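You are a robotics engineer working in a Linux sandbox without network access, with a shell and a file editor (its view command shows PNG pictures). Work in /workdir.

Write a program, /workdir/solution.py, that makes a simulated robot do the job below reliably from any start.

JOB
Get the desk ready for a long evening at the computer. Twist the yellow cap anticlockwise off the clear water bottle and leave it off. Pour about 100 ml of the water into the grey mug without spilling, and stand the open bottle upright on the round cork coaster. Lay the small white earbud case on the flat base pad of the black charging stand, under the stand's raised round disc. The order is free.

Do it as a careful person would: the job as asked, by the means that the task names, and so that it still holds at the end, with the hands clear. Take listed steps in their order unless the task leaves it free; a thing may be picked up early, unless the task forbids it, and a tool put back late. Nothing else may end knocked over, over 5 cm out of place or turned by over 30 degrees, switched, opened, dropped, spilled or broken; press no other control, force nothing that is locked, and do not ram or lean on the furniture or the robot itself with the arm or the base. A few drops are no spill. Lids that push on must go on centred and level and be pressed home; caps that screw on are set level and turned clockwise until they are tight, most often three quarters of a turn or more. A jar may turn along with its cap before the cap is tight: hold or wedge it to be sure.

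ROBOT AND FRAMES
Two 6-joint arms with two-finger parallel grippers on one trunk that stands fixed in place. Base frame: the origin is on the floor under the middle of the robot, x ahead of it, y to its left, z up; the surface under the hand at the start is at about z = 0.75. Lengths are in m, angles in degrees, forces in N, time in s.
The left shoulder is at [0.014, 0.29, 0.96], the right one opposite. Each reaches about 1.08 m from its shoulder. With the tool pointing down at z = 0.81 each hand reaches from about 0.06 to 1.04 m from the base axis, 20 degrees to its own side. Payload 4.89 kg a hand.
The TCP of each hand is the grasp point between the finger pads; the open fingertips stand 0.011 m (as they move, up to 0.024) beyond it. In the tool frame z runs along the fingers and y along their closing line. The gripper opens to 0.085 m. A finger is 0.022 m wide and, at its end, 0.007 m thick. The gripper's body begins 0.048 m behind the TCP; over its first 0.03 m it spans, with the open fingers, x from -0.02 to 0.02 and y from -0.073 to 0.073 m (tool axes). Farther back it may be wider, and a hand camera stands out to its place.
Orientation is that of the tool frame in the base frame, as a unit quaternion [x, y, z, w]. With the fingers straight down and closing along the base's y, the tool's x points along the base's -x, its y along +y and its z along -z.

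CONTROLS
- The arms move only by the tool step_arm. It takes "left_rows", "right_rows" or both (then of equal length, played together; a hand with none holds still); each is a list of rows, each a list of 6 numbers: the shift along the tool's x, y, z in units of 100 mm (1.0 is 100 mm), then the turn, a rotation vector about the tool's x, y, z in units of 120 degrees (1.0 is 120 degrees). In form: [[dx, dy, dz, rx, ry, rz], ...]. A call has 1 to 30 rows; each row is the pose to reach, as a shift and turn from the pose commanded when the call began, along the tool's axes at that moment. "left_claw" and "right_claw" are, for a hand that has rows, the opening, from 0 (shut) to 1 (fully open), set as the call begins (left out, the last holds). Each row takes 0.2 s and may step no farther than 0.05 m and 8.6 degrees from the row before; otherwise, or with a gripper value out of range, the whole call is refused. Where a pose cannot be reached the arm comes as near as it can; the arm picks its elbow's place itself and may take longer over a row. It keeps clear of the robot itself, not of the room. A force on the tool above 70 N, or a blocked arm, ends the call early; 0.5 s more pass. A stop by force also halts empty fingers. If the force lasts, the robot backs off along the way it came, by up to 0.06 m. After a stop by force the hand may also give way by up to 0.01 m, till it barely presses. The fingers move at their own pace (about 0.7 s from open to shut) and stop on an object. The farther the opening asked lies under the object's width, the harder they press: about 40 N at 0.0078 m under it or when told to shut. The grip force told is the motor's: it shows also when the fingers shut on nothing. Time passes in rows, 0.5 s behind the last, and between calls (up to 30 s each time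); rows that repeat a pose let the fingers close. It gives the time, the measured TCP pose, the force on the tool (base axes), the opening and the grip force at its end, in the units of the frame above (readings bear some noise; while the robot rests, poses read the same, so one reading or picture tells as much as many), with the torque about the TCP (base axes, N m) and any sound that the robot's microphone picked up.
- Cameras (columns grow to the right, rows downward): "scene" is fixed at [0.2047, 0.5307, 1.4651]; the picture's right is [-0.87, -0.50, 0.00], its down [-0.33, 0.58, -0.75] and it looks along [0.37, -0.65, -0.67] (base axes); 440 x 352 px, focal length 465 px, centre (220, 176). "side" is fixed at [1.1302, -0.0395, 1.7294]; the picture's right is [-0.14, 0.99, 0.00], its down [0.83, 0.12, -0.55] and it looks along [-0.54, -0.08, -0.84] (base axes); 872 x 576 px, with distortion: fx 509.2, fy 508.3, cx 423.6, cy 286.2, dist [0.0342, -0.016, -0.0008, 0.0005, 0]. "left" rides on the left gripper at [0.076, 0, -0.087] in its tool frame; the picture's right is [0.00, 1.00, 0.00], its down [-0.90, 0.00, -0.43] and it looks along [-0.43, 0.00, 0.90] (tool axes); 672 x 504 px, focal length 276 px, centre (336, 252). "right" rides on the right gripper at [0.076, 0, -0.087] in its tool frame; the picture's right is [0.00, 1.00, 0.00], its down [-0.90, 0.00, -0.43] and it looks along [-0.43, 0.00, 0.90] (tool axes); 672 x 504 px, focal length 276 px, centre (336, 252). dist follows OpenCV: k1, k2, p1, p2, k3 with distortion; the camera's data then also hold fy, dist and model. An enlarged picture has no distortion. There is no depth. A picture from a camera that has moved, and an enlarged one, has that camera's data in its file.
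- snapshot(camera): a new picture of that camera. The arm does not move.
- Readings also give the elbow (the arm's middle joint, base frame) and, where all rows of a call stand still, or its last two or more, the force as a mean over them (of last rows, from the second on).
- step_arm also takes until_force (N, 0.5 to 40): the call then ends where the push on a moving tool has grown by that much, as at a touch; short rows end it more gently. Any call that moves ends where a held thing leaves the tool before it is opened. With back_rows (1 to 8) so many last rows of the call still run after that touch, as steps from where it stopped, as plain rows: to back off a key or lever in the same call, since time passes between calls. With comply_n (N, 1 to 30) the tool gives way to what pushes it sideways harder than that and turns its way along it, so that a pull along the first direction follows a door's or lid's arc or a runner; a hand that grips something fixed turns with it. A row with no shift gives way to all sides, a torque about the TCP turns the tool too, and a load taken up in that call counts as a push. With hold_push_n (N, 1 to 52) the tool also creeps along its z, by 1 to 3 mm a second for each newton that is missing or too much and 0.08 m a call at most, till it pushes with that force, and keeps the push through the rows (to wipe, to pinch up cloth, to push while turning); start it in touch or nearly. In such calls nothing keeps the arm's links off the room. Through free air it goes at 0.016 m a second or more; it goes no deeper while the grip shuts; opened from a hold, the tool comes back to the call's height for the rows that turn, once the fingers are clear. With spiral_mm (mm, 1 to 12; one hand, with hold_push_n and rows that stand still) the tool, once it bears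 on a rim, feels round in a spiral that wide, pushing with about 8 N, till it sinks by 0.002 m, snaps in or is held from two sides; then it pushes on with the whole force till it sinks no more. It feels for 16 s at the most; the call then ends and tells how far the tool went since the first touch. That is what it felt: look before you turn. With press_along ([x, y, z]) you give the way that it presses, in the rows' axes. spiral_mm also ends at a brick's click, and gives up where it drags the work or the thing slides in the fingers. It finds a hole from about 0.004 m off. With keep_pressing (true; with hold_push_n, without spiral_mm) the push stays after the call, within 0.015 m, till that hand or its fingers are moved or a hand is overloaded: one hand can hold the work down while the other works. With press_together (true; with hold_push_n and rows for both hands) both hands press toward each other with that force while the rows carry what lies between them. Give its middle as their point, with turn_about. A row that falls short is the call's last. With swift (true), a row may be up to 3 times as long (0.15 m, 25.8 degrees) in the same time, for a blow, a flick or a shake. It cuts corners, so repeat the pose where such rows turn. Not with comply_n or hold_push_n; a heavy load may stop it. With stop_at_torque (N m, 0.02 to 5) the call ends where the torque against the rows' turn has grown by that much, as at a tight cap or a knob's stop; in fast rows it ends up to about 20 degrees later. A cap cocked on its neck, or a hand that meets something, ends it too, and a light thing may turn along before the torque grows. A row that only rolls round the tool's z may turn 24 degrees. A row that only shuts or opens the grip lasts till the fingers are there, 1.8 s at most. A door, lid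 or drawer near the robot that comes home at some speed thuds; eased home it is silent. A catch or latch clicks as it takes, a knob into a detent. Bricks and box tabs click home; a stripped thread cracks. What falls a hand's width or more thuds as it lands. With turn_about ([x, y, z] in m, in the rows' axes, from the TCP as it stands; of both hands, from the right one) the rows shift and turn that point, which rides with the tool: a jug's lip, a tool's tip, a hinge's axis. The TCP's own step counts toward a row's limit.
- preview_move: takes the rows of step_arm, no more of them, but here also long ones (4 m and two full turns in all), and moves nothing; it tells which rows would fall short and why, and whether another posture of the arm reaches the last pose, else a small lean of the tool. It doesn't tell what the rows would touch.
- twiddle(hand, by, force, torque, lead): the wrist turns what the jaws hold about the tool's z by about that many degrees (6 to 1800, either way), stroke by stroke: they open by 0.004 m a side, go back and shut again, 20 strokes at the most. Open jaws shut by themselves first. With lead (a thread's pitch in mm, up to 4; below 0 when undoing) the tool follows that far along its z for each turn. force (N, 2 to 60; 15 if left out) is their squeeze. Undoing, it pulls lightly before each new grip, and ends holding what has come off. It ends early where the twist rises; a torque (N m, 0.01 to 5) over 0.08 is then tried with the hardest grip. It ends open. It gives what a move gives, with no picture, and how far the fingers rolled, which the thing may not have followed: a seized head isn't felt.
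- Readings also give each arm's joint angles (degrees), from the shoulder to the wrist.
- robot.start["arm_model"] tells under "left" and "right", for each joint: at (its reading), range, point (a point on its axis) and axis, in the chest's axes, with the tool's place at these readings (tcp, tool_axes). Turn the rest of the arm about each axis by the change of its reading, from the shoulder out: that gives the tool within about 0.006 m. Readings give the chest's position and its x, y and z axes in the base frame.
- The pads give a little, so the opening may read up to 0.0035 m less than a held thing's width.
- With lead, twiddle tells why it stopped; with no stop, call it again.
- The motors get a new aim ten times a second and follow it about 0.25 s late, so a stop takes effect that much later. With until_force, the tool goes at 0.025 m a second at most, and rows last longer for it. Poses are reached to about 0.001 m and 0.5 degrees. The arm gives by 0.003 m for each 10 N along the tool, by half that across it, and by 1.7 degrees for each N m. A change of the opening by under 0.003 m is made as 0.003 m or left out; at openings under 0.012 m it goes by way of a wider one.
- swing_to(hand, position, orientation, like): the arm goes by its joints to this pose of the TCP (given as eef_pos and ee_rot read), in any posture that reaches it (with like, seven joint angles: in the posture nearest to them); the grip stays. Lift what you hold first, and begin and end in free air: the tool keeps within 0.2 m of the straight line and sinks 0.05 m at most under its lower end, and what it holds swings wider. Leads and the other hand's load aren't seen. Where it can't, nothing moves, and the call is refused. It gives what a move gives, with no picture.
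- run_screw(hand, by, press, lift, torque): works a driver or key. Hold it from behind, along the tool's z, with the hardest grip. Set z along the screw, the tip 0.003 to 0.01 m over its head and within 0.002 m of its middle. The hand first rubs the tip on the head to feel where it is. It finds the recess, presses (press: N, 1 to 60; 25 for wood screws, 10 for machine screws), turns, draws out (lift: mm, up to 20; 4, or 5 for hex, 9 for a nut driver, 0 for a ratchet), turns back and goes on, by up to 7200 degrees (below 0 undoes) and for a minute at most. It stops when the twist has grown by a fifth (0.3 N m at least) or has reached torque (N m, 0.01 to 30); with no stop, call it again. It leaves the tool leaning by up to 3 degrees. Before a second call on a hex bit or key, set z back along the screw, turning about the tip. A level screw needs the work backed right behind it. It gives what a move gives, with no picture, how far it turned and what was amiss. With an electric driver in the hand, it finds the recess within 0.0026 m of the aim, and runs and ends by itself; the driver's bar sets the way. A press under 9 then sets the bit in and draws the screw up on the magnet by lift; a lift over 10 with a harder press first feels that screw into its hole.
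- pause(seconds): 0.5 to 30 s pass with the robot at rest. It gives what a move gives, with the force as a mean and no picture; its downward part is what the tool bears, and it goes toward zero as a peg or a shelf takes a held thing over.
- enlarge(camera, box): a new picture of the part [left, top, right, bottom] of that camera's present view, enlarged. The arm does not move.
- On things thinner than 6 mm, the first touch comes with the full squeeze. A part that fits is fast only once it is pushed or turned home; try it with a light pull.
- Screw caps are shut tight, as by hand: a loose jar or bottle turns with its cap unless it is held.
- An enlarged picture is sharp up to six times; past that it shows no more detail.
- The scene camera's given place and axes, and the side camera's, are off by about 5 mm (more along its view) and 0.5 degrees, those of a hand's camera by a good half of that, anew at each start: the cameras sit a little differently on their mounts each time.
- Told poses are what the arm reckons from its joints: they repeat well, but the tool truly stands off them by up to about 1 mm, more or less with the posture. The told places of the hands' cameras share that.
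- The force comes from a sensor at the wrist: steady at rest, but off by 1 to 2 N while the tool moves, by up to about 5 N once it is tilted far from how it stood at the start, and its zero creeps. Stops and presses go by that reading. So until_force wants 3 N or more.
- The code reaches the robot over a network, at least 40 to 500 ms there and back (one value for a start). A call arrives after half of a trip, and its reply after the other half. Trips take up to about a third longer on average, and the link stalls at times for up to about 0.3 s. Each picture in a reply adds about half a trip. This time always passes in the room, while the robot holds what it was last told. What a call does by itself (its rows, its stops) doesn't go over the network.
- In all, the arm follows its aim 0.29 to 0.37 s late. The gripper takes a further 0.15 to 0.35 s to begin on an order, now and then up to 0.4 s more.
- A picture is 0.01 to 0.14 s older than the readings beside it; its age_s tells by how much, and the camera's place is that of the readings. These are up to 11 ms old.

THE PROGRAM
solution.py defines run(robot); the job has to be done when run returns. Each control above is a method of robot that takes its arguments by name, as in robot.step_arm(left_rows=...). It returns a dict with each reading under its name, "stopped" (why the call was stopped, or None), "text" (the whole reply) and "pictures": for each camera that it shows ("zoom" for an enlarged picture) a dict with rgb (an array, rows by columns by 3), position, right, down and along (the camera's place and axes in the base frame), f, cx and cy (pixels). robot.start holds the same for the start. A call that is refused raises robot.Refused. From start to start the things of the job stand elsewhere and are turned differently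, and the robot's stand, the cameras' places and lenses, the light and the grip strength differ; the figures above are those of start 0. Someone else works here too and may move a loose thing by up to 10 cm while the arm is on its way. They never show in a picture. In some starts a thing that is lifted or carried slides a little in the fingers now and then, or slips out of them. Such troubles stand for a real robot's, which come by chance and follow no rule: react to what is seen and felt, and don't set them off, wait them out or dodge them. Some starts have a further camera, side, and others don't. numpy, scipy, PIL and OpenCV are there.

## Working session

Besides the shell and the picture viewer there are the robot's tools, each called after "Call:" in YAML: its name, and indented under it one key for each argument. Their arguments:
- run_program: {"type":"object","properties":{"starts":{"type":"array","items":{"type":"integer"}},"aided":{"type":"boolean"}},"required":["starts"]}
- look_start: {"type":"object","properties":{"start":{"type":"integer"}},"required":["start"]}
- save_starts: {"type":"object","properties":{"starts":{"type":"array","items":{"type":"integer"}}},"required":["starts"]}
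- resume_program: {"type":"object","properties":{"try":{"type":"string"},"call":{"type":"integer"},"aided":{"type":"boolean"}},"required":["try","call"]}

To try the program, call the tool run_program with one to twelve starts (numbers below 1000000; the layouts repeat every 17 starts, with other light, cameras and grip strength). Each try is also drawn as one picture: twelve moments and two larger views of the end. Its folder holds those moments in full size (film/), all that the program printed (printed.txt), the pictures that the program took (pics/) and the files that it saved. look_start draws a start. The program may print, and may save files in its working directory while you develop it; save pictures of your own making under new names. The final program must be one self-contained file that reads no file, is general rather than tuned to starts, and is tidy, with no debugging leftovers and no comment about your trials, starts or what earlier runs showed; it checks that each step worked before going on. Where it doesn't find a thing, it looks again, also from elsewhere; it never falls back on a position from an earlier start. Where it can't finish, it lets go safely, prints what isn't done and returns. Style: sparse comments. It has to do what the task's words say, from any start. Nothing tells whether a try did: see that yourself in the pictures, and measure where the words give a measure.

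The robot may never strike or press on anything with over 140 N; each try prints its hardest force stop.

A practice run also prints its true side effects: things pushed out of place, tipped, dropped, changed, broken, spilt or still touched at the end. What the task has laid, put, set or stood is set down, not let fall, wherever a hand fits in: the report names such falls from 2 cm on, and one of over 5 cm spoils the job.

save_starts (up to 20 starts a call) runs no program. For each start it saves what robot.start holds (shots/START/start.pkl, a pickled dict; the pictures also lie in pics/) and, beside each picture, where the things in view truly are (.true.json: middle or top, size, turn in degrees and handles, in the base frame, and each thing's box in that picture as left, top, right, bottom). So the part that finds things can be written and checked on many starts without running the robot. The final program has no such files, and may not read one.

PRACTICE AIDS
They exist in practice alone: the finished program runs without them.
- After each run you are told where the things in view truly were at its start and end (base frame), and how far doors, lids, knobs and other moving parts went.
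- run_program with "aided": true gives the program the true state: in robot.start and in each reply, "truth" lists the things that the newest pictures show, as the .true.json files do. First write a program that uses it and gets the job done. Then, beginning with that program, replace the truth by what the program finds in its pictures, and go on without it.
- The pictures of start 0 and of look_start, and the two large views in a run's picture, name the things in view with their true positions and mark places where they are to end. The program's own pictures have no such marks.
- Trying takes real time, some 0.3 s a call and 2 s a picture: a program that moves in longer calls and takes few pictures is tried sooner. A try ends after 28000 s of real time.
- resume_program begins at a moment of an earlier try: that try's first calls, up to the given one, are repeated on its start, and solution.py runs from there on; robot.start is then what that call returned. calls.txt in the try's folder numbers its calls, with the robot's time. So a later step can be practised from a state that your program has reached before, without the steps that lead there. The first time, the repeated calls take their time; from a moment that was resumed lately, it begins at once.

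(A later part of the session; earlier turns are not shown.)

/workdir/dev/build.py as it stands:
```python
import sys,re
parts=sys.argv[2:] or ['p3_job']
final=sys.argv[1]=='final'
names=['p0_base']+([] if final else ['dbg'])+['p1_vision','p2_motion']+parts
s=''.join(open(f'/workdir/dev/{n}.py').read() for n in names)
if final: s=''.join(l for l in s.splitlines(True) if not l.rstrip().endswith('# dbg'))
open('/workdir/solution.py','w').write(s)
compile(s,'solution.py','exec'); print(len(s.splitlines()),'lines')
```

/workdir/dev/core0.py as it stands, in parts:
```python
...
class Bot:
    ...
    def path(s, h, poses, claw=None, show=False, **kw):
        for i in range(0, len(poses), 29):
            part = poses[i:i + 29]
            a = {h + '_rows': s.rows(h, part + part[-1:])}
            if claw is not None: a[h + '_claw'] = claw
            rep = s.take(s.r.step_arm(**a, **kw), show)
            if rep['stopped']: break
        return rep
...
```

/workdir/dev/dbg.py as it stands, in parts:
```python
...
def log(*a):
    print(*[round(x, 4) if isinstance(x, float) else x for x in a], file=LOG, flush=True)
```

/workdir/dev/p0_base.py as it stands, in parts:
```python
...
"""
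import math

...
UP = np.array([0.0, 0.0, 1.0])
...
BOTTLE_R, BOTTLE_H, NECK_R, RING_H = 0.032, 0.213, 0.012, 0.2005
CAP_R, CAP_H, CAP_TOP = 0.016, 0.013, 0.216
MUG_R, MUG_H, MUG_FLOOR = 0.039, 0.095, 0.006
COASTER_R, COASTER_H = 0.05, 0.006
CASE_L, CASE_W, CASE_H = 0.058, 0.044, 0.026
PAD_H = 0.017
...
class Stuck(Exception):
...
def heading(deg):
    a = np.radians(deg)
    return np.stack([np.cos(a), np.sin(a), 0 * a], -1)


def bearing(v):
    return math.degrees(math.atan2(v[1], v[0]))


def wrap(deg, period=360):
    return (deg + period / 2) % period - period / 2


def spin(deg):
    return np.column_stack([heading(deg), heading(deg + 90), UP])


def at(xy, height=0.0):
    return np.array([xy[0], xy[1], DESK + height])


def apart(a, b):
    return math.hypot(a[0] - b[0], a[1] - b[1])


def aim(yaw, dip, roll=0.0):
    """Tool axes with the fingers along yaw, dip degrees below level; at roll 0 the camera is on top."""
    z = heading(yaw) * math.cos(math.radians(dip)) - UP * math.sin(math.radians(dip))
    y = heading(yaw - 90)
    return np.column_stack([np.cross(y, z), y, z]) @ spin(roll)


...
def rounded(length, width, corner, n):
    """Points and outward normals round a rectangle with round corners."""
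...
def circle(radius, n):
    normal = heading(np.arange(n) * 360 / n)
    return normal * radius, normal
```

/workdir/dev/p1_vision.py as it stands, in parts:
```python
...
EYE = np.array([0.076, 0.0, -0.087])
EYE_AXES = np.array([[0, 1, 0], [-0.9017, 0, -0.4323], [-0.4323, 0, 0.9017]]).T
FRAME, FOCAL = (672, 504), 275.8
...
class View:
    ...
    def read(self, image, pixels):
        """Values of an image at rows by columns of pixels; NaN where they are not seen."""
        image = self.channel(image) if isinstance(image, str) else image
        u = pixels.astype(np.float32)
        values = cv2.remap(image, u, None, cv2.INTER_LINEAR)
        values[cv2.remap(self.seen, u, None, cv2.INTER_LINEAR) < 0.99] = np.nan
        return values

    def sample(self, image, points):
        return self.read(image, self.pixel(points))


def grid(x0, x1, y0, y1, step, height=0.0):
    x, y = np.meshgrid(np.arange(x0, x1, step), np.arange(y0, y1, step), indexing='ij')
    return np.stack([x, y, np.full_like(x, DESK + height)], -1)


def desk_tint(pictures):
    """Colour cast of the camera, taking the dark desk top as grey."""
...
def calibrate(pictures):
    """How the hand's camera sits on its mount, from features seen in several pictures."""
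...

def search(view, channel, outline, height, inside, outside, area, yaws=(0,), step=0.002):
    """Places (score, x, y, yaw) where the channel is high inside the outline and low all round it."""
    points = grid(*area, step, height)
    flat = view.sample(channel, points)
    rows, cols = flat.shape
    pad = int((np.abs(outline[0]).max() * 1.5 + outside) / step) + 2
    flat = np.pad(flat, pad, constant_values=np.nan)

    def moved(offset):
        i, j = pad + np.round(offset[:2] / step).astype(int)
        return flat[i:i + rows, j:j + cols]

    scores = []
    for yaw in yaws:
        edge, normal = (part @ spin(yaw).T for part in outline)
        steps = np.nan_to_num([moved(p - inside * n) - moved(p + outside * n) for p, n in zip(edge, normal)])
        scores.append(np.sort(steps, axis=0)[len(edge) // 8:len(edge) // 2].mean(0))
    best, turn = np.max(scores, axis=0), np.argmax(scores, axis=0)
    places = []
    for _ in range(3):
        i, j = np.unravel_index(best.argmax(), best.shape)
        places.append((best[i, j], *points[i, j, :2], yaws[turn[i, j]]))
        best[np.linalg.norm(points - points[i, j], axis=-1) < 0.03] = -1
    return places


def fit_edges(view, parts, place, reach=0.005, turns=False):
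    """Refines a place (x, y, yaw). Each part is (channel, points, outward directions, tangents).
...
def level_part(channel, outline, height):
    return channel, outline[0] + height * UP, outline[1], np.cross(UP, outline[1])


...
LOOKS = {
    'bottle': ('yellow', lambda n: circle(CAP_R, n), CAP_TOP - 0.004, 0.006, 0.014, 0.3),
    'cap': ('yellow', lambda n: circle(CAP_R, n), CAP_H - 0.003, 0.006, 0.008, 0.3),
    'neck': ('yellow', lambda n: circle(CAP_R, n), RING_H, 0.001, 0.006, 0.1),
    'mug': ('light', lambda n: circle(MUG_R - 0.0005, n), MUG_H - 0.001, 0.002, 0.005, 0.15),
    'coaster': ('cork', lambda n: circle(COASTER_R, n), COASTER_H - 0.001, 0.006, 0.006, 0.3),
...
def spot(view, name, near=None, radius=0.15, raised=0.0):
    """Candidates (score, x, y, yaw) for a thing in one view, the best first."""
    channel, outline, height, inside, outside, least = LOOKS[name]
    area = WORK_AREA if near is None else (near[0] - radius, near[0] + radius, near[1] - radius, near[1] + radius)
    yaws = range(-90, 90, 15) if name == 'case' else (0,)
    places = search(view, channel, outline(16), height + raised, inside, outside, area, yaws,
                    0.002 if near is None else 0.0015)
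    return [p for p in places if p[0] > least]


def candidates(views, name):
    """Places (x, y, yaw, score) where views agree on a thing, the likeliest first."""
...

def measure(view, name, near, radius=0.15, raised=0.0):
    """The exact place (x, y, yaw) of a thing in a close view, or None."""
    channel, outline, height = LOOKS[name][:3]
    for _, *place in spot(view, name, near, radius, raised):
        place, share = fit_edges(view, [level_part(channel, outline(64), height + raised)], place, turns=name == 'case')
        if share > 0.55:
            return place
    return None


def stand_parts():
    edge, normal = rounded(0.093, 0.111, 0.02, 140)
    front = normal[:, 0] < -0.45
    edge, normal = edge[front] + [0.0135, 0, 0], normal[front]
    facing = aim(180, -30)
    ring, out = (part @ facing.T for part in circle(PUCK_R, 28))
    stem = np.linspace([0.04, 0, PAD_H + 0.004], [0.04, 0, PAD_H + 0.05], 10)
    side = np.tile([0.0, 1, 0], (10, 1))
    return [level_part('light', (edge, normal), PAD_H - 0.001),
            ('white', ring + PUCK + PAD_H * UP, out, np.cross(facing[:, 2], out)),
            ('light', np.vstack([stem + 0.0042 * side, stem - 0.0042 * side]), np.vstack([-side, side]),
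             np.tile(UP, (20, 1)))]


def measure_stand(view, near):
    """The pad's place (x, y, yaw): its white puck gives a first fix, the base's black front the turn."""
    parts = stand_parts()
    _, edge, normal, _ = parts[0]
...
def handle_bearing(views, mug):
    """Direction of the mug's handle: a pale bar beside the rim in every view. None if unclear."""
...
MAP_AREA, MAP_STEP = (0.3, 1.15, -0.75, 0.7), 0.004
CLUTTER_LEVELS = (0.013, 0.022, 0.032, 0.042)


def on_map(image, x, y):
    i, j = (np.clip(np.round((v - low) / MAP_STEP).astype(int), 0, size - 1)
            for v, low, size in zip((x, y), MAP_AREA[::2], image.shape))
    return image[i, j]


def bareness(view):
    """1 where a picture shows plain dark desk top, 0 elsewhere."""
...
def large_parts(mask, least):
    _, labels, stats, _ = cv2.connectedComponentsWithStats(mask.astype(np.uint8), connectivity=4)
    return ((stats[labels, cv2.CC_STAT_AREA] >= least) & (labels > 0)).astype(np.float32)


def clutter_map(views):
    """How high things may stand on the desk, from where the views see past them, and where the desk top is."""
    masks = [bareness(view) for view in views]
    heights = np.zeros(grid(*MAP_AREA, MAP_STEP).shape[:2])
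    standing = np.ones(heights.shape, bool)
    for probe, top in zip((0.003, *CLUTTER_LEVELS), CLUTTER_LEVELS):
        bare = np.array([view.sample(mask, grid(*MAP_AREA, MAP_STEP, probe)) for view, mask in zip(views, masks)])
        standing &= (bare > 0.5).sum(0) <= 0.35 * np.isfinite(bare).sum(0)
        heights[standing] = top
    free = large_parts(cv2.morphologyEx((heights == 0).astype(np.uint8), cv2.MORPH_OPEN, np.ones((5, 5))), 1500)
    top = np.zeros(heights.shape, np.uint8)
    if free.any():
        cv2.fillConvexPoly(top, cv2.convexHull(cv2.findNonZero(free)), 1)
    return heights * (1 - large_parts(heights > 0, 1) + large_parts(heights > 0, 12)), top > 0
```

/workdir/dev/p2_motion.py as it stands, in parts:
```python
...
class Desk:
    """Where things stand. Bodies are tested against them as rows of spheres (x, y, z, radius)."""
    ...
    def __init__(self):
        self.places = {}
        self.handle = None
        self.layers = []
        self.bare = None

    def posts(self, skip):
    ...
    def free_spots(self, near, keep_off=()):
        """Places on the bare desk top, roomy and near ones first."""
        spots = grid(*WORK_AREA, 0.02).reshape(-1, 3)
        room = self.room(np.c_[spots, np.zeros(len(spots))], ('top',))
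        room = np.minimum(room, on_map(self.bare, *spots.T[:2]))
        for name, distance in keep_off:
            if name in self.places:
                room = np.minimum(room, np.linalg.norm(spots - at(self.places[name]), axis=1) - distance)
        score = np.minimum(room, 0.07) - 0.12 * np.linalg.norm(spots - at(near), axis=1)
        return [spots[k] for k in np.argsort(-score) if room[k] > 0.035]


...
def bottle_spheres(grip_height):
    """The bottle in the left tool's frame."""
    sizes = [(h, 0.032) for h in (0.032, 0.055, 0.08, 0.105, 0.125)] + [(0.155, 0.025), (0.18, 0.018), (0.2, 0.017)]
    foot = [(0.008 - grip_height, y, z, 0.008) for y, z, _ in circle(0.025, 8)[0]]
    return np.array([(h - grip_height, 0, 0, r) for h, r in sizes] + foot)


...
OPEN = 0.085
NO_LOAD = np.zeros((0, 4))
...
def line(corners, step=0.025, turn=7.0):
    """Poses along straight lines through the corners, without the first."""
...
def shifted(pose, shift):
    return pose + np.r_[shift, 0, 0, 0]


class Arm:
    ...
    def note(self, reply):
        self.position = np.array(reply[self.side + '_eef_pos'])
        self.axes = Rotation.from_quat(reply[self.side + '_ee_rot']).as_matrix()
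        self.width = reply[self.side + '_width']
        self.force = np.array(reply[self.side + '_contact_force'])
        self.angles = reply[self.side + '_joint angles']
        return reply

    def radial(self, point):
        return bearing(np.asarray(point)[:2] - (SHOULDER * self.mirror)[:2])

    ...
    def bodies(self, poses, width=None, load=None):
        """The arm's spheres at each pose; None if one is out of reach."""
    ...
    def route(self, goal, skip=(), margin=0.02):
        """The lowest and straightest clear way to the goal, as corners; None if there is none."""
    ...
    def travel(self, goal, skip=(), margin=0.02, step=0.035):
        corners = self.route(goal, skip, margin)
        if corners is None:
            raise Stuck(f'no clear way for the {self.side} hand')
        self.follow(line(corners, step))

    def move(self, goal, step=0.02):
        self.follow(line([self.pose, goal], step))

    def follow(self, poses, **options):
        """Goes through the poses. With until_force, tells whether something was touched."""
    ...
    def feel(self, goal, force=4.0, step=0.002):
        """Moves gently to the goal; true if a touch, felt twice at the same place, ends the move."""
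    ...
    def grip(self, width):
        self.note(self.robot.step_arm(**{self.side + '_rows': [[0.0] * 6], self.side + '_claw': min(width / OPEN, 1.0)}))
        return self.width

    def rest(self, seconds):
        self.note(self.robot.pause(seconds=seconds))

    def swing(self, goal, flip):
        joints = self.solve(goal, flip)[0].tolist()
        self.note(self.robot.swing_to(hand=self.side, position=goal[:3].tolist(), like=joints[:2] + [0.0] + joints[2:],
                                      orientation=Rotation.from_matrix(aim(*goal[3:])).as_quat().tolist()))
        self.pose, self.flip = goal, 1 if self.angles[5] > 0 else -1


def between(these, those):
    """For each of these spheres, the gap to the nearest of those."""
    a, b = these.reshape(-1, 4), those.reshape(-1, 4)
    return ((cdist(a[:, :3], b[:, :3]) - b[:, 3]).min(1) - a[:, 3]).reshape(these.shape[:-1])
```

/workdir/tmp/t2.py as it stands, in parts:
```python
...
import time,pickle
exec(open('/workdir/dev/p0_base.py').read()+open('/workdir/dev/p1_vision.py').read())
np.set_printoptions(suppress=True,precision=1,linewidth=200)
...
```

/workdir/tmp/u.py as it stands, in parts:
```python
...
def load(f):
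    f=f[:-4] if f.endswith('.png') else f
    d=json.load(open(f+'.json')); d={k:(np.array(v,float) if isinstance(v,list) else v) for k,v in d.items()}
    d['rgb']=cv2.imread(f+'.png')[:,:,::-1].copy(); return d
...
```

View /workdir/tmp/a.png

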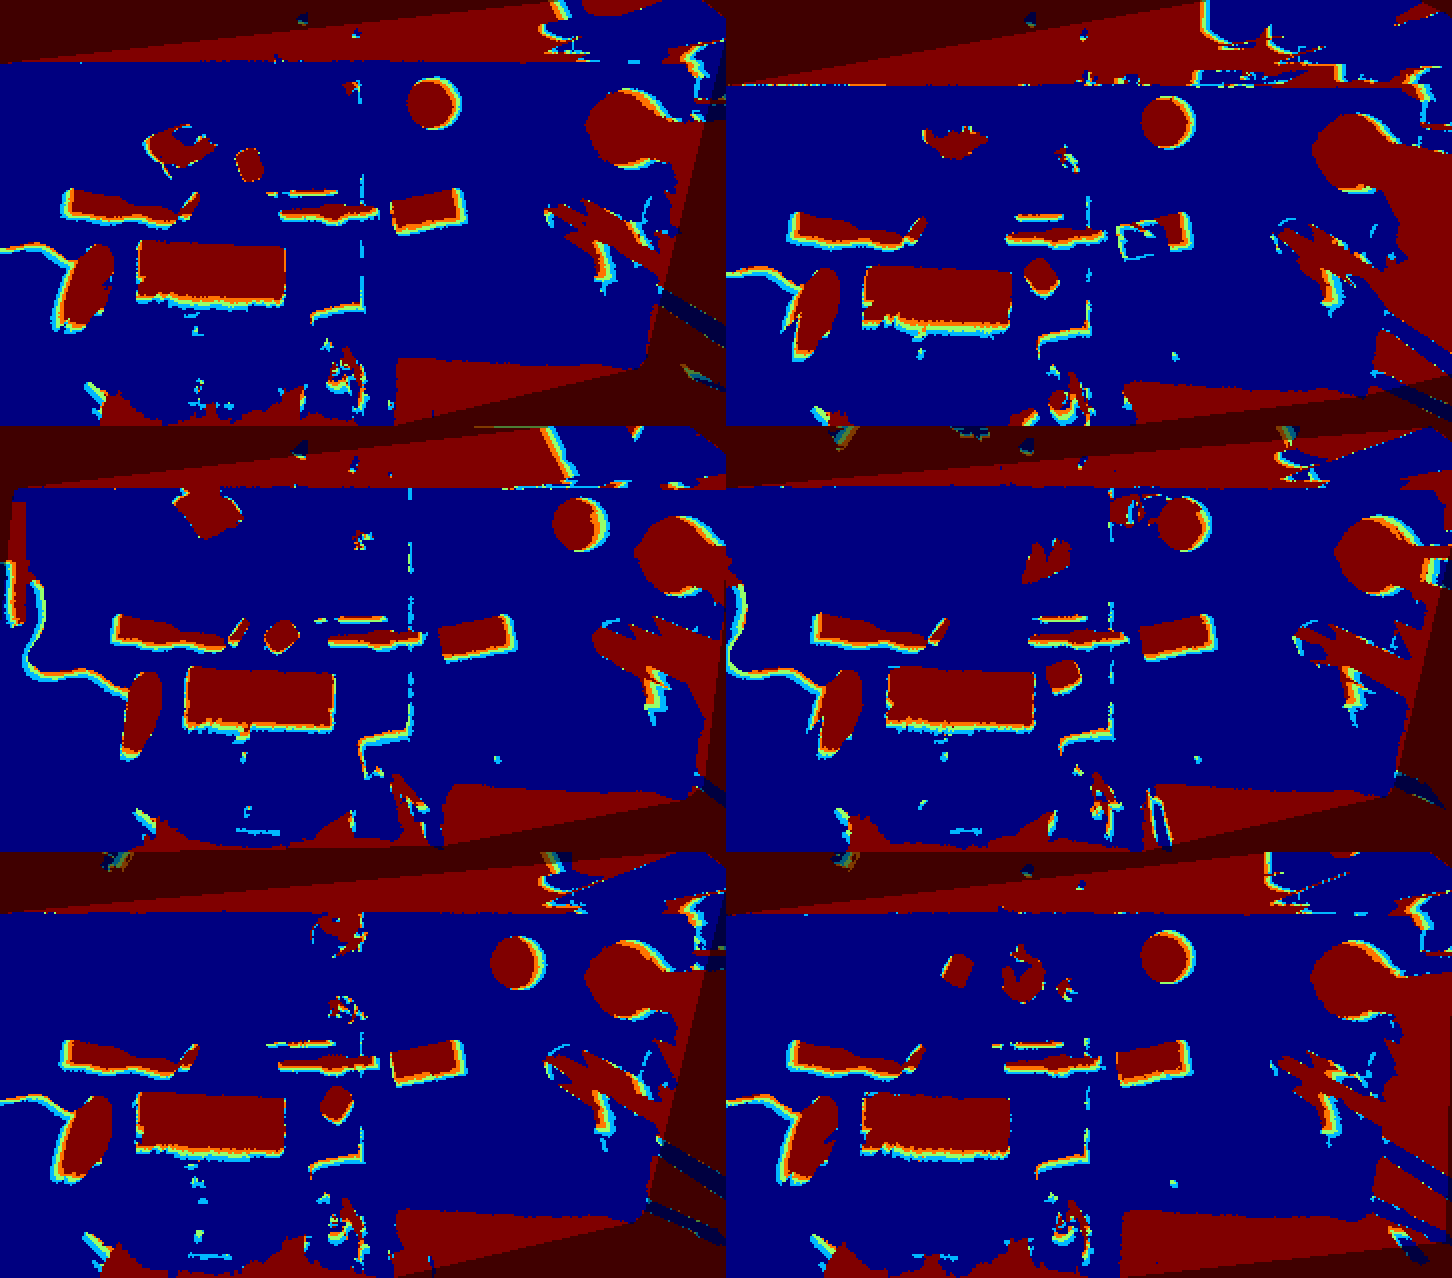

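```bash
cd /workdir; python3 - <<'E'
s=open('/workdir/dev/p1_vision.py').read()
a=s.index('def clutter_map(')
s=s[:a]+'''def clutter_map(views):
    """Cells of the desk that most views don't show as bare, and the x of the desk's front edge."""
    cells = grid(*MAP_AREA, MAP_STEP, 0.003)
    bare = np.array([view.sample(bareness(view), cells) for view in views])
    taken = (bare > 0.5).sum(0) <= 0.35 * np.isfinite(bare).sum(0)
    front = int(np.argmax(taken.mean(1) < 0.4))
    taken[:front + 2] = False
    return large_parts(taken, 12) > 0, cells[front, 0, 0]


def water_wall(view, mug):
    """Heights on the mug's far inner wall, and its blueness there."""
    heights = np.arange(-0.004, 0.075, 0.00025)
    radii = np.interp(heights, [MUG_FLOOR, MUG_H], MUG_BORE)
    around = heading(bearing(at(mug) - view.eye) + np.linspace(-40, 40, 41))
    wall = at(mug) + around * radii[:, None, None] + heights[:, None, None] * UP
    sight = view.eye - wall
    mouth = wall + sight * ((MUG_H - heights)[:, None] / sight[..., 2])[..., None] - at(mug, MUG_H)
    blue = np.where(np.linalg.norm(mouth, axis=-1) < MUG_BORE[1] - 0.001, view.sample('blue', wall), np.nan)
    return heights, blue


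def water_in(view, mug):
    """Millilitres in the mug, from the line where the bluish water meets the cream wall; None if unclear."""
    heights, blue = water_wall(view, mug)
    rows = np.isfinite(blue).sum(1) > 10
    heights, blue = heights[rows], np.nanmedian(blue[rows], axis=1)
    if len(blue) < 100:
        return None
    band = np.convolve(blue, np.ones(10) / 10, 'valid')
    fall = band[:-12] - band[12:]
    if fall.max() < 0.02:
        return None
    depth = max(heights[fall.argmax() + 10] - MUG_FLOOR, 0)
    return math.pi * np.interp(depth / 2, [0, MUG_H - MUG_FLOOR], MUG_BORE) ** 2 * depth * 1e6
'''
s=s.replace("CLUTTER_LEVELS = (0.013, 0.022, 0.032, 0.042)\n","")
a=s.index('def measure(view'); b=s.index('def stand_parts')
s=s[:a]+'''def measure(view, name, near, radius=0.15, raised=0.0):
    """The exact place (x, y, yaw) of a thing in a close view, or None."""
    if name == 'stand':
        return measure_stand(view, near)
    channel, outline, height = LOOKS[name][:3]
    for _, *place in spot(view, name, near, radius, raised):
        place, share = fit_edges(view, [level_part(channel, outline(64), height + raised)], place, turns=name == 'case')
        middle = [at(place, height + raised) + circle(0.008, 12)[0]]
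        if name == 'mug' and np.nan_to_num(view.sample('cork', middle)).mean() > 0.6:
            continue
        if name == 'case' and not case_lies(view, place, raised):
            continue
        if share > (0.4 if name == 'coaster' else 0.55):
            return place
    return None


def case_lies(view, place, raised=0.0):
    """Whether the case's top shows as one even white patch at this place."""
    edge, normal = (part @ spin(place[2]).T for part in rounded(CASE_L, CASE_W, 0.012, 32))
    top = [(edge - 0.007 * normal) * k for k in (1, 0.7, 0.4)]
    white = np.nan_to_num(view.sample('white', at(place, CASE_H + raised - 0.001) + top))
    desk = np.nanmedian(np.r_[view.sample('white', [at(place) + edge + 0.025 * normal])[0], 0.4])
    return np.percentile(white, 3) > max(0.7 * np.median(white), desk + 0.15)


'''+s[b:]
s=s.replace("def search(view, channel, outline, height, inside, outside, area, yaws=(0,), step=0.002):","def search(view, channel, outline, height, inside, outside, area, yaws, step, hidden):")
s=s.replace("[len(edge) // 8:len(edge) // 2].mean(0))","[hidden:hidden + 6].mean(0))")
s=s.replace("0.002 if near is None else 0.0015)","0.002 if near is None else 0.0015, 6 if name == 'coaster' else 2)")
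s=s.replace("""    \"\"\"Places (score, x, y, yaw) where the channel is high inside the outline and low all round it.\"\"\"""","""    \"\"\"Places (score, x, y, yaw) where the channel falls across the outline, at all but a few hidden points.\"\"\"""")
open('/workdir/dev/p1_vision.py','w').write(s)

s=open('/workdir/dev/p0_base.py').read()
s=s.replace("MUG_R, MUG_H, MUG_FLOOR = 0.039, 0.095, 0.006","MUG_R, MUG_H, MUG_FLOOR, MUG_BORE = 0.039, 0.095, 0.006, (0.0335, 0.0355)")
open('/workdir/dev/p0_base.py','w').write(s)

s=open('/workdir/dev/p2_motion.py').read()
s=s.replace("""        self.layers = []
        self.bare = None
""","""        self.clutter, self.front, self.layers = None, None, []

    def set_clutter(self, clutter):
        \"\"\"Takes things lying about to be no higher than they are wide.\"\"\"
        self.clutter, self.layers = clutter, []
        for cells, height in ((1, 0.013), (5, 0.026), (9, 0.042)):
            disc = cv2.getStructuringElement(cv2.MORPH_ELLIPSE, (cells, cells))
            wide = cv2.dilate(cv2.morphologyEx(clutter.astype(np.uint8), cv2.MORPH_OPEN, disc), disc) & clutter
            self.layers.append((height, cv2.distanceTransform(1 - wide, cv2.DIST_L2, 5) * MAP_STEP - MAP_STEP / 2))

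    def claim(self, name):
        \"\"\"Takes a known thing's footprint out of the clutter.\"\"\"
        place = self.places[name]
        u, v, _ = np.moveaxis(np.abs((grid(*MAP_AREA, MAP_STEP) - at(place)) @ spin(place[2])), -1, 0)
        if name == 'case':
            own = (u < CASE_L / 2 + 0.009) & (v < CASE_W / 2 + 0.009)
        else:
            own = np.hypot(u, v) < {'bottle': 0.05, 'coaster': 0.065}.get(name, 0.095)
        self.set_clutter(large_parts(self.clutter & ~own, 12) > 0)
""")
s=s.replace("room = np.minimum(room, on_map(self.bare, *spots.T[:2]))","room = np.minimum(room, spots[:, 0] - self.front - 0.02)")
open('/workdir/dev/p2_motion.py','w').write(s)
E
cat > dev/p3_job.py <<'E'


# ---------------------------------------------------------------- looking

RIGHT_REST = np.array([0.45, -0.42, 1.2, 0, 90, 180])
LEFT_REST = np.array([0.33, 0.42, 1.25, -180, 90, 0])
SURVEY = [(0.52, -0.42, 1.2, -15), (0.72, -0.22, 1.15, 10), (0.68, -0.12, 1.18, 120), (0.56, 0.13, 1.17, 25),
          (0.52, -0.14, 1.2, 0)]
# height looked at, distance, half the width in view, and slants of the view to try
SIGHTS = {'bottle': (CAP_TOP, 0.22, 0.05, (8, 20, 35)), 'cap': (CAP_H, 0.32, 0.06, (8, 25, 40)),
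          'mug': (MUG_H, 0.29, 0.085, (10, 20, 30)), 'coaster': (0, 0.38, 0.085, (10, 25, 35, 45)),
          'case': (CASE_H, 0.34, 0.07, (8, 18, 30)), 'stand': (0.06, 0.4, 0.1, (42, 48))}


class Eye:
    """The right hand's camera."""

    def __init__(self, robot, desk, arm):
        self.robot, self.desk, self.arm = robot, desk, arm
        self.mount = self.tint = None
        self.views, self.last, self.capped = [], None, True

    def snapshot(self):
        return self.robot.snapshot(camera='right')['pictures']['right']

    def survey(self):
        pictures = []
        wobble = np.random.uniform(-1, 1, 4) * [0.03, 0.05, 0.02, 15] * bool(self.views)
        for x, y, z, yaw in SURVEY + wobble:
            pose = np.array([x, y, z, yaw, 90, 180])
            if self.arm.route(pose) is not None:
                self.arm.travel(pose, step=0.045)
                pictures.append(self.snapshot())
        if not pictures:
            raise Stuck('the desk could not be looked over')
        if self.mount is None:
            self.mount, self.tint = calibrate(pictures + [self.robot.start['pictures']['right']]), desk_tint(pictures)
            log('mount', self.mount, self.tint)  # dbg
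        self.views = [View(p, self.mount, self.tint) for p in pictures]

    def zoom(self, point, half):
        """An enlarged view round a point; None if the point is out of the picture."""
        x, y, z = (point - self.arm.position - self.arm.axes @ EYE) @ self.arm.axes @ EYE_AXES
        middle = np.array([x, y]) / max(z, 0.01) * FOCAL + np.array(FRAME) / 2
        if (middle < 10).any() or (middle > np.array(FRAME) - 10).any():
            return None
        size = np.array([4 / 3, 1]) * half * FOCAL / z
        box = np.r_[np.maximum(middle - size, 0), np.minimum(middle + size, FRAME)]
        picture = self.robot.enlarge(camera='right', box=[int(v) for v in box])['pictures']['zoom']
        self.last = View(picture, self.mount, self.tint)
        return self.last

    def viewpoints(self, point, distance, slants, towards, turns):
        for slant in slants:
            for turn in turns:
                yaw = self.arm.radial(point) + wrap(towards + turn - self.arm.radial(point))
                eye = point + distance * aim(yaw, 90 - slant)[:, 2] * -1
                dip = min(90, 130 - slant)
                yield np.r_[eye - aim(yaw, dip, 180) @ EYE, yaw, dip, 180], eye

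    def go(self, name, near, slants=None, towards=None, turns=(0, 25, -25, 50, -50, 80, -80), avoid=()):
        """Takes the camera to where it has a free view of a place."""
        height, distance, half, usual = SIGHTS[name]
        point, arm = at(near, height), self.arm
        towards = arm.radial(point) if towards is None else towards
        blockers = [b for b in (*avoid, arm.other.bodies([arm.other.pose])) if b is not None]
        for farther in (1, 1.25):
            for pose, eye in self.viewpoints(point, distance * farther, slants or usual, towards, turns):
                sight = np.c_[np.linspace(eye, point, 12), np.linspace(0, 0.4 * half, 12)][:-3]
                free = min(self.desk.room(sight, (name, 'top', 'clutter', 'coaster')).min(),
                           *(between(sight, b).min() for b in blockers))
                if free > 0 and arm.room([pose], avoid=avoid)[0] > 0.03 and arm.route(pose) is not None:
                    return arm.travel(pose, step=0.045)
        raise Stuck(f'no free view of the {name}')

    def look_of(self, name):
        return 'neck' if name == 'bottle' and not self.capped else name

    def glance(self, name, near, raised=0.0):
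        """Measures a thing from where the camera is."""
        height, _, half, _ = SIGHTS[name]
        view = self.zoom(at(near, height + raised), half)
        place = None if view is None else measure(view, self.look_of(name), near, half, raised)
        log('glance', name, near[:2], place)  # dbg
        return place

    def guesses(self, name):
        look = 'puck' if name == 'stand' else self.look_of(name)
        near = self.desk.places.get(name)
        if near is not None:
            yield near, None
            view = View(self.snapshot(), self.mount, self.tint)
            yield from ((place[1:], None) for place in spot(view, look, near)[:2])
            yield near, (25, 35, 45)
        for fresh in (near is not None, True):
            if fresh:
                self.survey()
            yield from ((place, None) for place in candidates(self.views, look)[:3])

    def find(self, name):
        """Looks closely at a thing, searching farther afield when it isn't where it was."""
        for guess, slants in self.guesses(name):
            for _ in range(2):
                try:
                    self.go(name, guess, slants)
                except Stuck:
                    break
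                guess, before = self.glance(name, guess), guess
                if guess is None:
                    break
                if apart(guess, before) < (0.06 if name == 'stand' else 0.025):
                    self.desk.places[name] = guess
                    if name == 'mug':
                        self.desk.handle = handle_bearing([self.last], guess)
                    return guess
        self.desk.places.pop(name, None)
        raise Stuck(f'the {name} was not found')


# ---------------------------------------------------------------- the job

WANTED_ML = 100
GRIP_H = 0.09
CASE_GRIP_H, CASE_DIP = 0.0255, 50
CASE_LOAD = np.array([(0, y, 0.013, 0.018) for y in (-0.012, 0.012)])
CAP_LOAD = np.array([(0, 0, 0.016, 0.017)])
# What the bottle can hold at a tilt, and where its lip then goes: over the rim, and short of the mug's middle.
HOLDS_TILT, HOLDS_ML = zip((45, 482), (55, 478), (65, 467), (70, 449), (74, 424), (78, 379), (82, 304), (90, 126),
                           (94, 51), (98, 10), (104, 0))
LIP_TILT, LIP_OVER, LIP_SHORT = zip((0, 0.14, 0.1), (25, 0.125, 0.045), (45, 0.09, 0.012), (60, 0.058, 0.009),
                                    (70, 0.042, 0.009), (80, 0.03, 0.009), (90, 0.024, 0.009), (104, 0.022, 0.009))


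def pour_pose(mug, yaw, side, lift, tilt):
    ahead = side * heading(yaw - 90)
    over = np.interp(tilt, LIP_TILT, LIP_OVER) + lift * np.interp(tilt, [25, 70], [1, 0])
    lip = at(mug, MUG_H + over) - np.interp(tilt, LIP_TILT, LIP_SHORT) * ahead
    axes = aim(yaw, 0, side * tilt)
    return np.r_[lip - axes @ [BOTTLE_H - GRIP_H, side * NECK_R, 0], yaw, 0, side * tilt]


def side_approach(place, height, yaw):
    """The left hand's way to a bottle: above and behind it, behind it, round it."""
    grasp = np.r_[at(place, height + GRIP_H), yaw, 0, 0]
    behind = shifted(grasp, -0.06 * heading(yaw))
    return [shifted(behind, 0.18 * UP), behind, grasp]


class Job:
    def __init__(self, robot):
        self.robot, self.desk = robot, Desk()
        self.left, self.right = Arm(robot, self.desk, 'left'), Arm(robot, self.desk, 'right')
        self.left.other, self.right.other = self.right, self.left
        self.eye = Eye(robot, self.desk, self.right)
        self.poured = 0.0
        self.pouring = None

    def look_round(self):
        desk, eye = self.desk, self.eye
        if self.left.flip > 0:
            self.left.move(np.r_[self.left.pose[:2], LEFT_REST[2:]], 0.04)
            self.left.travel(LEFT_REST, step=0.045)
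        eye.survey()
        clutter, desk.front = clutter_map(eye.views)
        desk.set_clutter(clutter)
        for name in ('bottle', 'mug', 'coaster', 'case'):
            for place in candidates(eye.views, name)[:1]:
                desk.places[name] = place[:3]
                desk.claim(name)
        log('survey', desk.front, desk.places)  # dbg

    def find(self, name):
        first = name not in self.desk.places
        place = self.eye.find(name)
        if first or name == 'case':
            self.desk.claim(name)
        return place

    # The earbud case

    def case_grasp(self, case, dip, sides):
        """The roomiest grasp as (room, pose, opening); sides are turns from closing along the case's length."""
        arm, options = self.right, []
        for side in sides:
            turn = wrap(case[2] + 90 + side - arm.radial(case))
            opening = (CASE_W if side % 180 else CASE_L) + 0.016
            pose = np.r_[at(case, CASE_GRIP_H), arm.radial(case) + turn, dip, 180]
            pose[:3] -= heading(pose[3]) * (0.003 if dip < 90 else 0)
            if abs(turn) < (150 if dip == 90 else 110):
                room = arm.room(line([shifted(pose, 0.1 * UP), pose]), ('top', 'case'), opening, NO_LOAD).min()
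                options.append((min(room, 0.02) - abs(turn) * 1e-5, pose, opening))
        return max(options, key=lambda option: option[0], default=(-1, None, None))

    def pick_case(self, pose, opening):
        """True once the case is in the hand."""
        arm, case = self.right, self.desk.places['case']
        arm.grip(opening)
        arm.travel(shifted(pose, 0.1 * UP))
        for height in (0.035, 0):
            view = self.eye.zoom(at(case, CASE_H), 0.06)
            if view is None or not case_lies(view, case):
                log('case not there')  # dbg
                break
            if height:
                arm.move(shifted(pose, height * UP))
                continue
            if arm.feel(pose, 6, 0.005) and arm.position[2] > pose[2] + 0.004:
                break
            if abs(arm.grip(0) - (opening - 0.018)) < 0.005:
                arm.load = CASE_LOAD
                del self.desk.places['case']
                arm.move(shifted(pose, 0.02 * UP), 0.01)
                return True
            log('case width', arm.width)  # dbg
            arm.grip(opening)
        arm.move(shifted(pose, 0.1 * UP))
        return False

    def put_down(self, pose, name, over=0.012):
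        """Lowers what the right hand holds from just over the pose till it touches, and opens."""
        arm = self.right
        arm.move(shifted(pose, min(over, 0.006) * UP), 0.005)
        arm.feel(shifted(pose, -0.008 * UP))
        log('put', name, arm.position - pose[:3], arm.force, arm.width)  # dbg
        arm.move(shifted(arm.pose, 0.0005 * UP))
        arm.grip(arm.width + 0.02)
        arm.load = NO_LOAD
        self.desk.places[name] = np.r_[pose[:2], pose[3] + 90]

    def move_case_clear(self, case):
        """Lifts the case from above to a spot where it can be taken aslant."""
        arm = self.right
        room, pose, opening = self.case_grasp(case, 90, (0, 90, 180, 270))
        log('upright grasp', room, pose, opening)  # dbg
        if room < 0.001:
            raise Stuck('there is no room for the fingers round the case')
        ends = []
        for spot_ in self.desk.free_spots(case)[:150:3]:
            for turn in (0, 40, -40):
                place = np.r_[spot_[:2], arm.radial(spot_) + turn + 90]
                end = np.r_[at(place, CASE_GRIP_H), pose[3] + wrap(place[2] - case[2], 180), 90, 180]
                room = min(self.case_grasp(place, CASE_DIP, (0, 180))[0],
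                           arm.room([end], ('top', 'case'), opening)[0])
                ends.append((min(room, 0.018) - 0.02 * apart(place, case), end))
        if not ends:
            raise Stuck('there is no free spot for the case')
        end = max(ends, key=lambda option: option[0])[1]
        if self.pick_case(pose, opening):
            arm.travel(shifted(end, 0.02 * UP), margin=0.012, step=0.025)
            self.put_down(end, 'case')
            arm.move(shifted(end, 0.1 * UP))

    def case_on_pad(self):
        stand = self.find('stand')
        case = measure(self.eye.last, 'case', stand, 0.05, PAD_H)
        log('on pad', case, stand)  # dbg
        return case is not None and apart(case, stand) < 0.012

    def lay_case(self):
        arm, desk = self.right, self.desk
        self.find('mug')
        self.find('bottle')
        self.find('stand')
        for _ in range(5):
            case = self.find('case')
            room, pose, opening = self.case_grasp(case, CASE_DIP, (0, 180))
            log('slanted grasp', room, pose)  # dbg
            if room < 0.005:
                self.move_case_clear(case)
            elif self.pick_case(pose, opening):
                break
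        else:
            raise Stuck('the case could not be picked up')
        stand = desk.places['stand']
        ahead = heading(stand[2])
        end = np.r_[at(stand, PAD_H + CASE_GRIP_H) - 0.003 * ahead, stand[2], CASE_DIP, 180]
        before = shifted(end, 0.012 * UP - 0.1 * ahead)
        arm.travel(before, margin=0.012, step=0.025)
        self.eye.zoom(at(stand, 0.06), 0.1)  # dbg
        if arm.feel(shifted(end, 0.012 * UP), 6, 0.005):
            raise Stuck('something is in the way of the pad')
        self.put_down(end, 'case')
        arm.move(shifted(end, 0.012 * UP), 0.006)
        arm.move(before, 0.012)
        arm.move(shifted(before, 0.1 * UP - 0.03 * ahead))
        if not self.case_on_pad():
            raise Stuck('the case is not on the pad')

    # The water

    def best_side(self, place, height, skip):
        """The roomiest way for the left hand to a bottle standing at the place."""
        arm, options = self.left, []
        for yaw in range(-100, 70, 5):
            stages = side_approach(place, height, yaw)
            room = arm.room([stages[0]] + line(stages, 0.045), skip + ('arm',), OPEN, NO_LOAD).min()
            options.append((min(room, 0.03) - 1e-4 * abs(yaw - arm.radial(place) - 10), room, stages))
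        _, room, stages = max(options, key=lambda option: option[0])
        log('side', room, stages[-1])  # dbg
        if room < 0.003:
            raise Stuck('the left hand has no room there')
        return stages

    def turn_left_wrist_over(self):
        """With the wrist turned over, a level hand can work close to the desk."""
        arm = self.left
        for height in (1.3, 1.25, 1.34):
            if arm.flip > 0:
                self.right.travel(RIGHT_REST, step=0.045)
                arm.travel(np.array([0.36, 0.06, height, -110, 0, 0]), step=0.045)
                with suppress(self.robot.Refused):
                    arm.swing(np.array([0.526, 0.06, height, -70, 0, 0]), -1)
        if arm.flip > 0:
            raise Stuck('the left wrist could not be turned over')

    def take_bottle(self):
        arm, eye = self.left, self.eye
        for _ in range(4):
            bottle = self.find('bottle')
            self.right.travel(RIGHT_REST, step=0.045)
            self.turn_left_wrist_over()
            stages = self.best_side(bottle, 0, ('bottle',))
            arm.grip(OPEN)
            arm.travel(stages[0])
            eye.go('bottle', bottle, (20, 30, 40), avoid=[arm.bodies([stages[0]] + line(stages, 0.045))])
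            for k, stage in enumerate(stages):
                if k and (arm.feel(stage, 5, 0.005) if k == 2 else arm.move(stage)):
                    break
                seen = eye.glance('bottle', bottle)
                if seen is None or apart(seen, bottle) > 0.008:
                    break
            else:
                if abs(arm.grip(0) - 2 * BOTTLE_R + 0.003) < 0.006:
                    arm.load = bottle_spheres(GRIP_H)
                    return
                arm.grip(OPEN)
            arm.follow(line([arm.pose] + stages[:k][::-1]))
        raise Stuck('the bottle could not be gripped')

    def uncap(self):
        arm, eye, desk = self.right, self.eye, self.desk
        bottle = self.find('bottle')
        pose = np.r_[at(bottle, CAP_TOP + 0.013), arm.radial(bottle) - 60, 90, 180]
        arm.grip(0.052)
        arm.travel(shifted(pose, 0.05 * UP))
        if arm.feel(pose, 6, 0.005):
            raise Stuck('the fingers did not fit over the cap')
        for _ in range(3):
            reply = arm.note(self.robot.twiddle(hand='right', by=-900, force=30, torque=2, lead=-3))
            log(reply['text'][:150], arm.angles, arm.width)  # dbg
            if 'come off' in reply['text']:
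                break
        arm.pose = np.r_[arm.position, arm.angles[0] - arm.angles[6], 90, 180]
        held = abs(arm.width - 2 * CAP_R) < 0.004
        if held:
            arm.grip(0)
        if arm.feel(shifted(arm.pose, 0.025 * UP), 10, 0.005) or not held:
            arm.grip(0.052)
            raise Stuck('the cap did not come off')
        arm.load, eye.capped = CAP_LOAD, False
        for spot_ in desk.free_spots(bottle, (('bottle', 0.08), ('mug', 0.1), ('coaster', 0.09)))[:80]:
            end = np.r_[at(spot_, CAP_H + 0.013), arm.radial(spot_), 90, 180]
            above = shifted(end, 0.02 * UP)
            if arm.room([above], ('top',), 0.052)[0] > 0.025 and arm.route(above) is not None:
                break
        else:
            raise Stuck('there is no free spot for the cap')
        arm.travel(above)
        self.put_down(end, 'cap')
        arm.move(shifted(end, 0.1 * UP))
        arm.grip(OPEN)

    def plan_pour(self, mug):
        """Chooses from where to pour, and takes the camera to where it sees into the mug meanwhile."""
        arm, options = self.left, []
        for yaw in range(-110, 40, 6):
            for side in (1, -1):
                for lift in (0, 0.035):
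                    poses = [pour_pose(mug, yaw, side, lift, tilt) for tilt in range(0, 105, 8)]
                    room = arm.room(poses, ('arm', 'bottle'))
                    cost = 1e-4 * abs(yaw - arm.radial(mug)) + 0.1 * lift + 0.002 * (side < 0)
                    if room.min() > 0.004:
                        options.append((room.min() + np.minimum(room, 0.03).mean() - cost, yaw, side, lift, poses))
        for score, yaw, side, lift, poses in sorted(options, key=lambda option: -option[0])[:12]:
            with suppress(Stuck):
                self.eye.go('mug', mug, (28,), yaw + side * 90, avoid=[arm.bodies(poses)])
                log('pour plan', score, yaw, side, lift, self.right.pose)  # dbg
                return yaw, side, lift
        raise Stuck('there is no room to pour')

    def tilt(self, goal, turn=4.0):
        arm = self.left
        now = abs(arm.pose[5])
        tilts = np.linspace(now, goal, math.ceil(abs(goal - now) / turn) + 1)[1:]
        arm.follow([pour_pose(*self.pouring, tilt) for tilt in tilts])

    def read_mug(self, mug):
        """Updates what has been poured; false if the mug or its water isn't seen as expected."""
        seen = self.eye.glance('mug', mug)
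        if seen is None or apart(seen, mug) > 0.006:
            return False
        water = water_in(self.eye.last, seen)
        log('water', self.left.pose[5], water, self.left.force)  # dbg
        if water is not None:
            self.poured = water
        return water is not None

    def lift_bottle(self):
        if self.desk.places.pop('bottle', None) is not None:
            self.left.move(shifted(self.left.pose, 0.02 * UP), 0.007)

    def pour(self):
        arm = self.left
        for _ in range(3):
            mug = self.find('mug')
            self.pouring = (mug, *self.plan_pour(mug))
            self.lift_bottle()
            arm.rest(2); log('weight', arm.force)  # dbg
            arm.travel(pour_pose(*self.pouring, 0), margin=0.012, step=0.02)
            arm.rest(2); log('weight', arm.force)  # dbg
            tilt = HOLDS_TILT[0]
            while self.read_mug(mug) and self.poured < WANTED_ML - 4 and tilt < HOLDS_TILT[-1]:
                if arm.pose[5]:
                    more = 35 if self.poured < 4 else 0.7 * (WANTED_ML - self.poured)
                    holds = np.interp(tilt, HOLDS_TILT, HOLDS_ML) - more
                    tilt = max(np.interp(holds, HOLDS_ML[::-1], HOLDS_TILT[::-1]), tilt + 0.2)
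                self.tilt(tilt, 2 if arm.pose[5] else 4)
                arm.rest(3)
            if arm.pose[5]:
                self.tilt(0, 5)
            arm.rest(2); log('weight', arm.force)  # dbg
            if self.read_mug(mug) and self.poured > WANTED_ML - 10:
                return
        raise Stuck(f'the mug holds about {self.poured:.0f} ml')

    def stand_bottle(self):
        arm, eye = self.left, self.eye
        for _ in range(4):
            coaster = self.find('coaster')
            stages = self.best_side(coaster, COASTER_H, ('bottle',))
            over = shifted(stages[2], 0.02 * UP)
            self.right.travel(RIGHT_REST, step=0.045)
            self.lift_bottle()
            arm.travel(over, margin=0.012, step=0.02)
            eye.go('coaster', coaster, (35, 42, 48), avoid=[arm.bodies(line([over] + stages[::-1], 0.045), OPEN)])
            seen = eye.glance('coaster', coaster)
            if seen is not None and apart(seen, coaster) < 0.008:
                break
        else:
            raise Stuck('the coaster was not under the bottle')
        arm.move(shifted(stages[2], 0.008 * UP), 0.004)
        arm.feel(shifted(stages[2], -0.008 * UP))
        log('stood', arm.position - stages[2][:3], arm.force)  # dbg
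        self.release_bottle()
        bottle = self.find('bottle')
        log('bottle on coaster', bottle, coaster)  # dbg

    def release_bottle(self):
        arm = self.left
        place, yaw = arm.pose[:3].copy(), arm.pose[3]
        arm.grip(OPEN)
        arm.load = NO_LOAD
        self.desk.places['bottle'] = np.r_[place[:2], 0]
        behind = shifted(arm.pose, -0.06 * heading(yaw))
        arm.move(behind, 0.01)
        arm.move(shifted(behind, 0.18 * UP))

    def serve_water(self):
        self.find('mug')
        self.take_bottle()
        if self.eye.capped:
            self.uncap()
        if self.poured < WANTED_ML - 10:
            self.pour()
        self.stand_bottle()


def run(robot):
    job = Job(robot)
    job.look_round()
    for step in (job.lay_case, job.serve_water):
        try:
            step()
        except Stuck as trouble:
            print('Not done:', trouble)
            return
    job.right.travel(RIGHT_REST, step=0.045)
    print(f'Done; the mug holds about {job.poured:.0f} ml.')
E
sed -i 's/^import math$/import math\nfrom contextlib import suppress/' dev/p0_base.py
python3 dev/build.py dev
cat > tmp/t5.py <<'E'
import sys; sys.path.insert(0,'/workdir/tmp')
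from t2 import *
np.set_printoptions(precision=4)
for f in sorted(glob.glob('/workdir/runs/004_start1/pics/*zoom.png'))[9:]:
    v=View(load(f)); m=measure(v,'mug',[0.601,-0.308],0.085); print(f[-12:],m, m is not None and water_in(v,m))
E
python3 tmp/t5.py
```

```text
1221 lines
076_zoom.png [ 0.6011 -0.3078  0.    ] 1.7634174821197275
078_zoom.png [ 0.6011 -0.3078  0.    ] 1.7634174821197275
080_zoom.png [ 0.6011 -0.3078  0.    ] 0.8815609087692285
083_zoom.png [ 0.6011 -0.3078  0.    ] 0.8815609087692285
085_zoom.png [ 0.6011 -0.3077  0.    ] 1.7634174821197275
087_zoom.png [ 0.6011 -0.3077  0.    ] 1.7634174821197275
090_zoom.png [ 0.6011 -0.3078  0.    ] 0.8815609087692285
092_zoom.png [ 0.6011 -0.3078  0.    ] 12.368771734176587
094_zoom.png [ 0.6011 -0.3077  0.    ] 23.01677129198928
097_zoom.png [ 0.6011 -0.3077  0.    ] 42.649076380923326
102_zoom.png [ 0.6009 -0.3082  0.    ] 48.02830736952117
```

Call:
run_program:
  starts: [51]

```text
start 51: the program ran to its end; ended at 78 s after 45 calls; force stops 0; side effects: bud case is still touched; bud lid is still touched; picture: runs/010_start51/film.png
truly, at the start (base frame, m): water bottle middle [0.492, -0.046, 0.856], turned -132.0 degrees; mug middle [0.587, -0.364, 0.797], turned 90.0 degrees; coaster top [0.504, 0.116, 0.756], turned 124.0 degrees; earbud case middle [0.627, -0.252, 0.758], turned -160.0 degrees; charging stand base pad top [0.947, -0.074, 0.767], turned -79.0 degrees; lid middle [0.492, -0.046, 0.96], turned -132.0 degrees; coaster middle [0.504, 0.116, 0.753], turned 124.0 degrees; earbud case lid middle [0.627, -0.252, 0.771], turned to -0.0 degrees (shut 0.0, open 105.0); red usb stick middle [0.715, -0.376, 0.754], turned 45.0 degrees; blue phone middle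 [0.722, 0.105, 0.754], turned 11.0 degrees; paint brush middle [0.717, -0.515, 0.758], turned -99.0 degrees; function key middle [0.8, -0.412, 0.776], slid to -0.0 (shut 0.0, open 0.004); second alt key middle [0.801, -0.388, 0.776], slid to -0.0 (shut 0.0, open 0.004); menu key middle [0.799, -0.436, 0.776], slid to -0.0 (shut 0.0, open 0.004); second control key middle [0.798, -0.459, 0.776], slid to -0.0 (shut 0.0, open 0.004); slash key middle [0.819, -0.41, 0.776], slid to -0.0 (shut 0.0, open 0.004)
truly, at the end (base frame, m): water bottle middle [0.492, -0.046, 0.856], turned -132.0 degrees; mug middle [0.587, -0.364, 0.797], turned 90.0 degrees; coaster top [0.504, 0.116, 0.756], turned 124.0 degrees; earbud case middle [0.56, -0.198, 0.777], turned 114.0 degrees; charging stand base pad top [0.947, -0.074, 0.767], turned -79.0 degrees; earbud case lid middle [0.56, -0.198, 0.79], turned to 0.0 degrees (shut 0.0, open 105.0); pen middle [0.683, -0.15, 0.755], turned -88.0 degrees; long watch strap middle [0.727, -0.15, 0.752], turned to 0.8 degrees (shut -20.0, open 75.0); smart watch middle [0.725, -0.085, 0.755], turned 2.0 degrees; lid middle [0.492, -0.046, 0.96], turned -132.0 degrees; red usb stick middle [0.715, -0.376, 0.754], turned 45.0 degrees; buckle watch strap middle [0.723, -0.032, 0.752], turned to 0.9 degrees (shut -20.0, open 75.0); system key middle [0.808, -0.222, 0.776], slid to -0.0 (shut 0.0, open 0.004); control key middle [0.809, -0.198, 0.776], slid to -0.0 (shut 0.0, open 0.004); alt key middle [0.807, -0.245, 0.776], slid to -0.0 (shut 0.0, open 0.004); shift key middle [0.827, -0.208, 0.776], slid to -0.0 (shut 0.0, open 0.004)
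truly, parts that move: earbud case lid turns from 0 (shut) to 105 (open) degrees: -0 at the start, -0 to -0 on the way, 0 at the end; function key slides from 0 (shut) to 4 (open) mm: -0 at the start, -0 to -0 on the way, -0 at the end; second alt key slides from 0 (shut) to 4 (open) mm: -0 at the start, -0 to -0 on the way, -0 at the end; menu key slides from 0 (shut) to 4 (open) mm: -0 at the start, -0 to -0 on the way, -0 at the end; second control key slides from 0 (shut) to 4 (open) mm: -0 at the start, -0 to -0 on the way, -0 at the end; slash key slides from 0 (shut) to 4 (open) mm: -0 at the start, -0 to -0 on the way, -0 at the end; space bar slides from 0 (shut) to 4 (open) mm: -0 at the start, -0 to -0 on the way, -0 at the end; full-stop key slides from 0 (shut) to 4 (open) mm: -0 at the start, -0 to -0 on the way, -0 at the end
Not done: no clear way for the right hand
```

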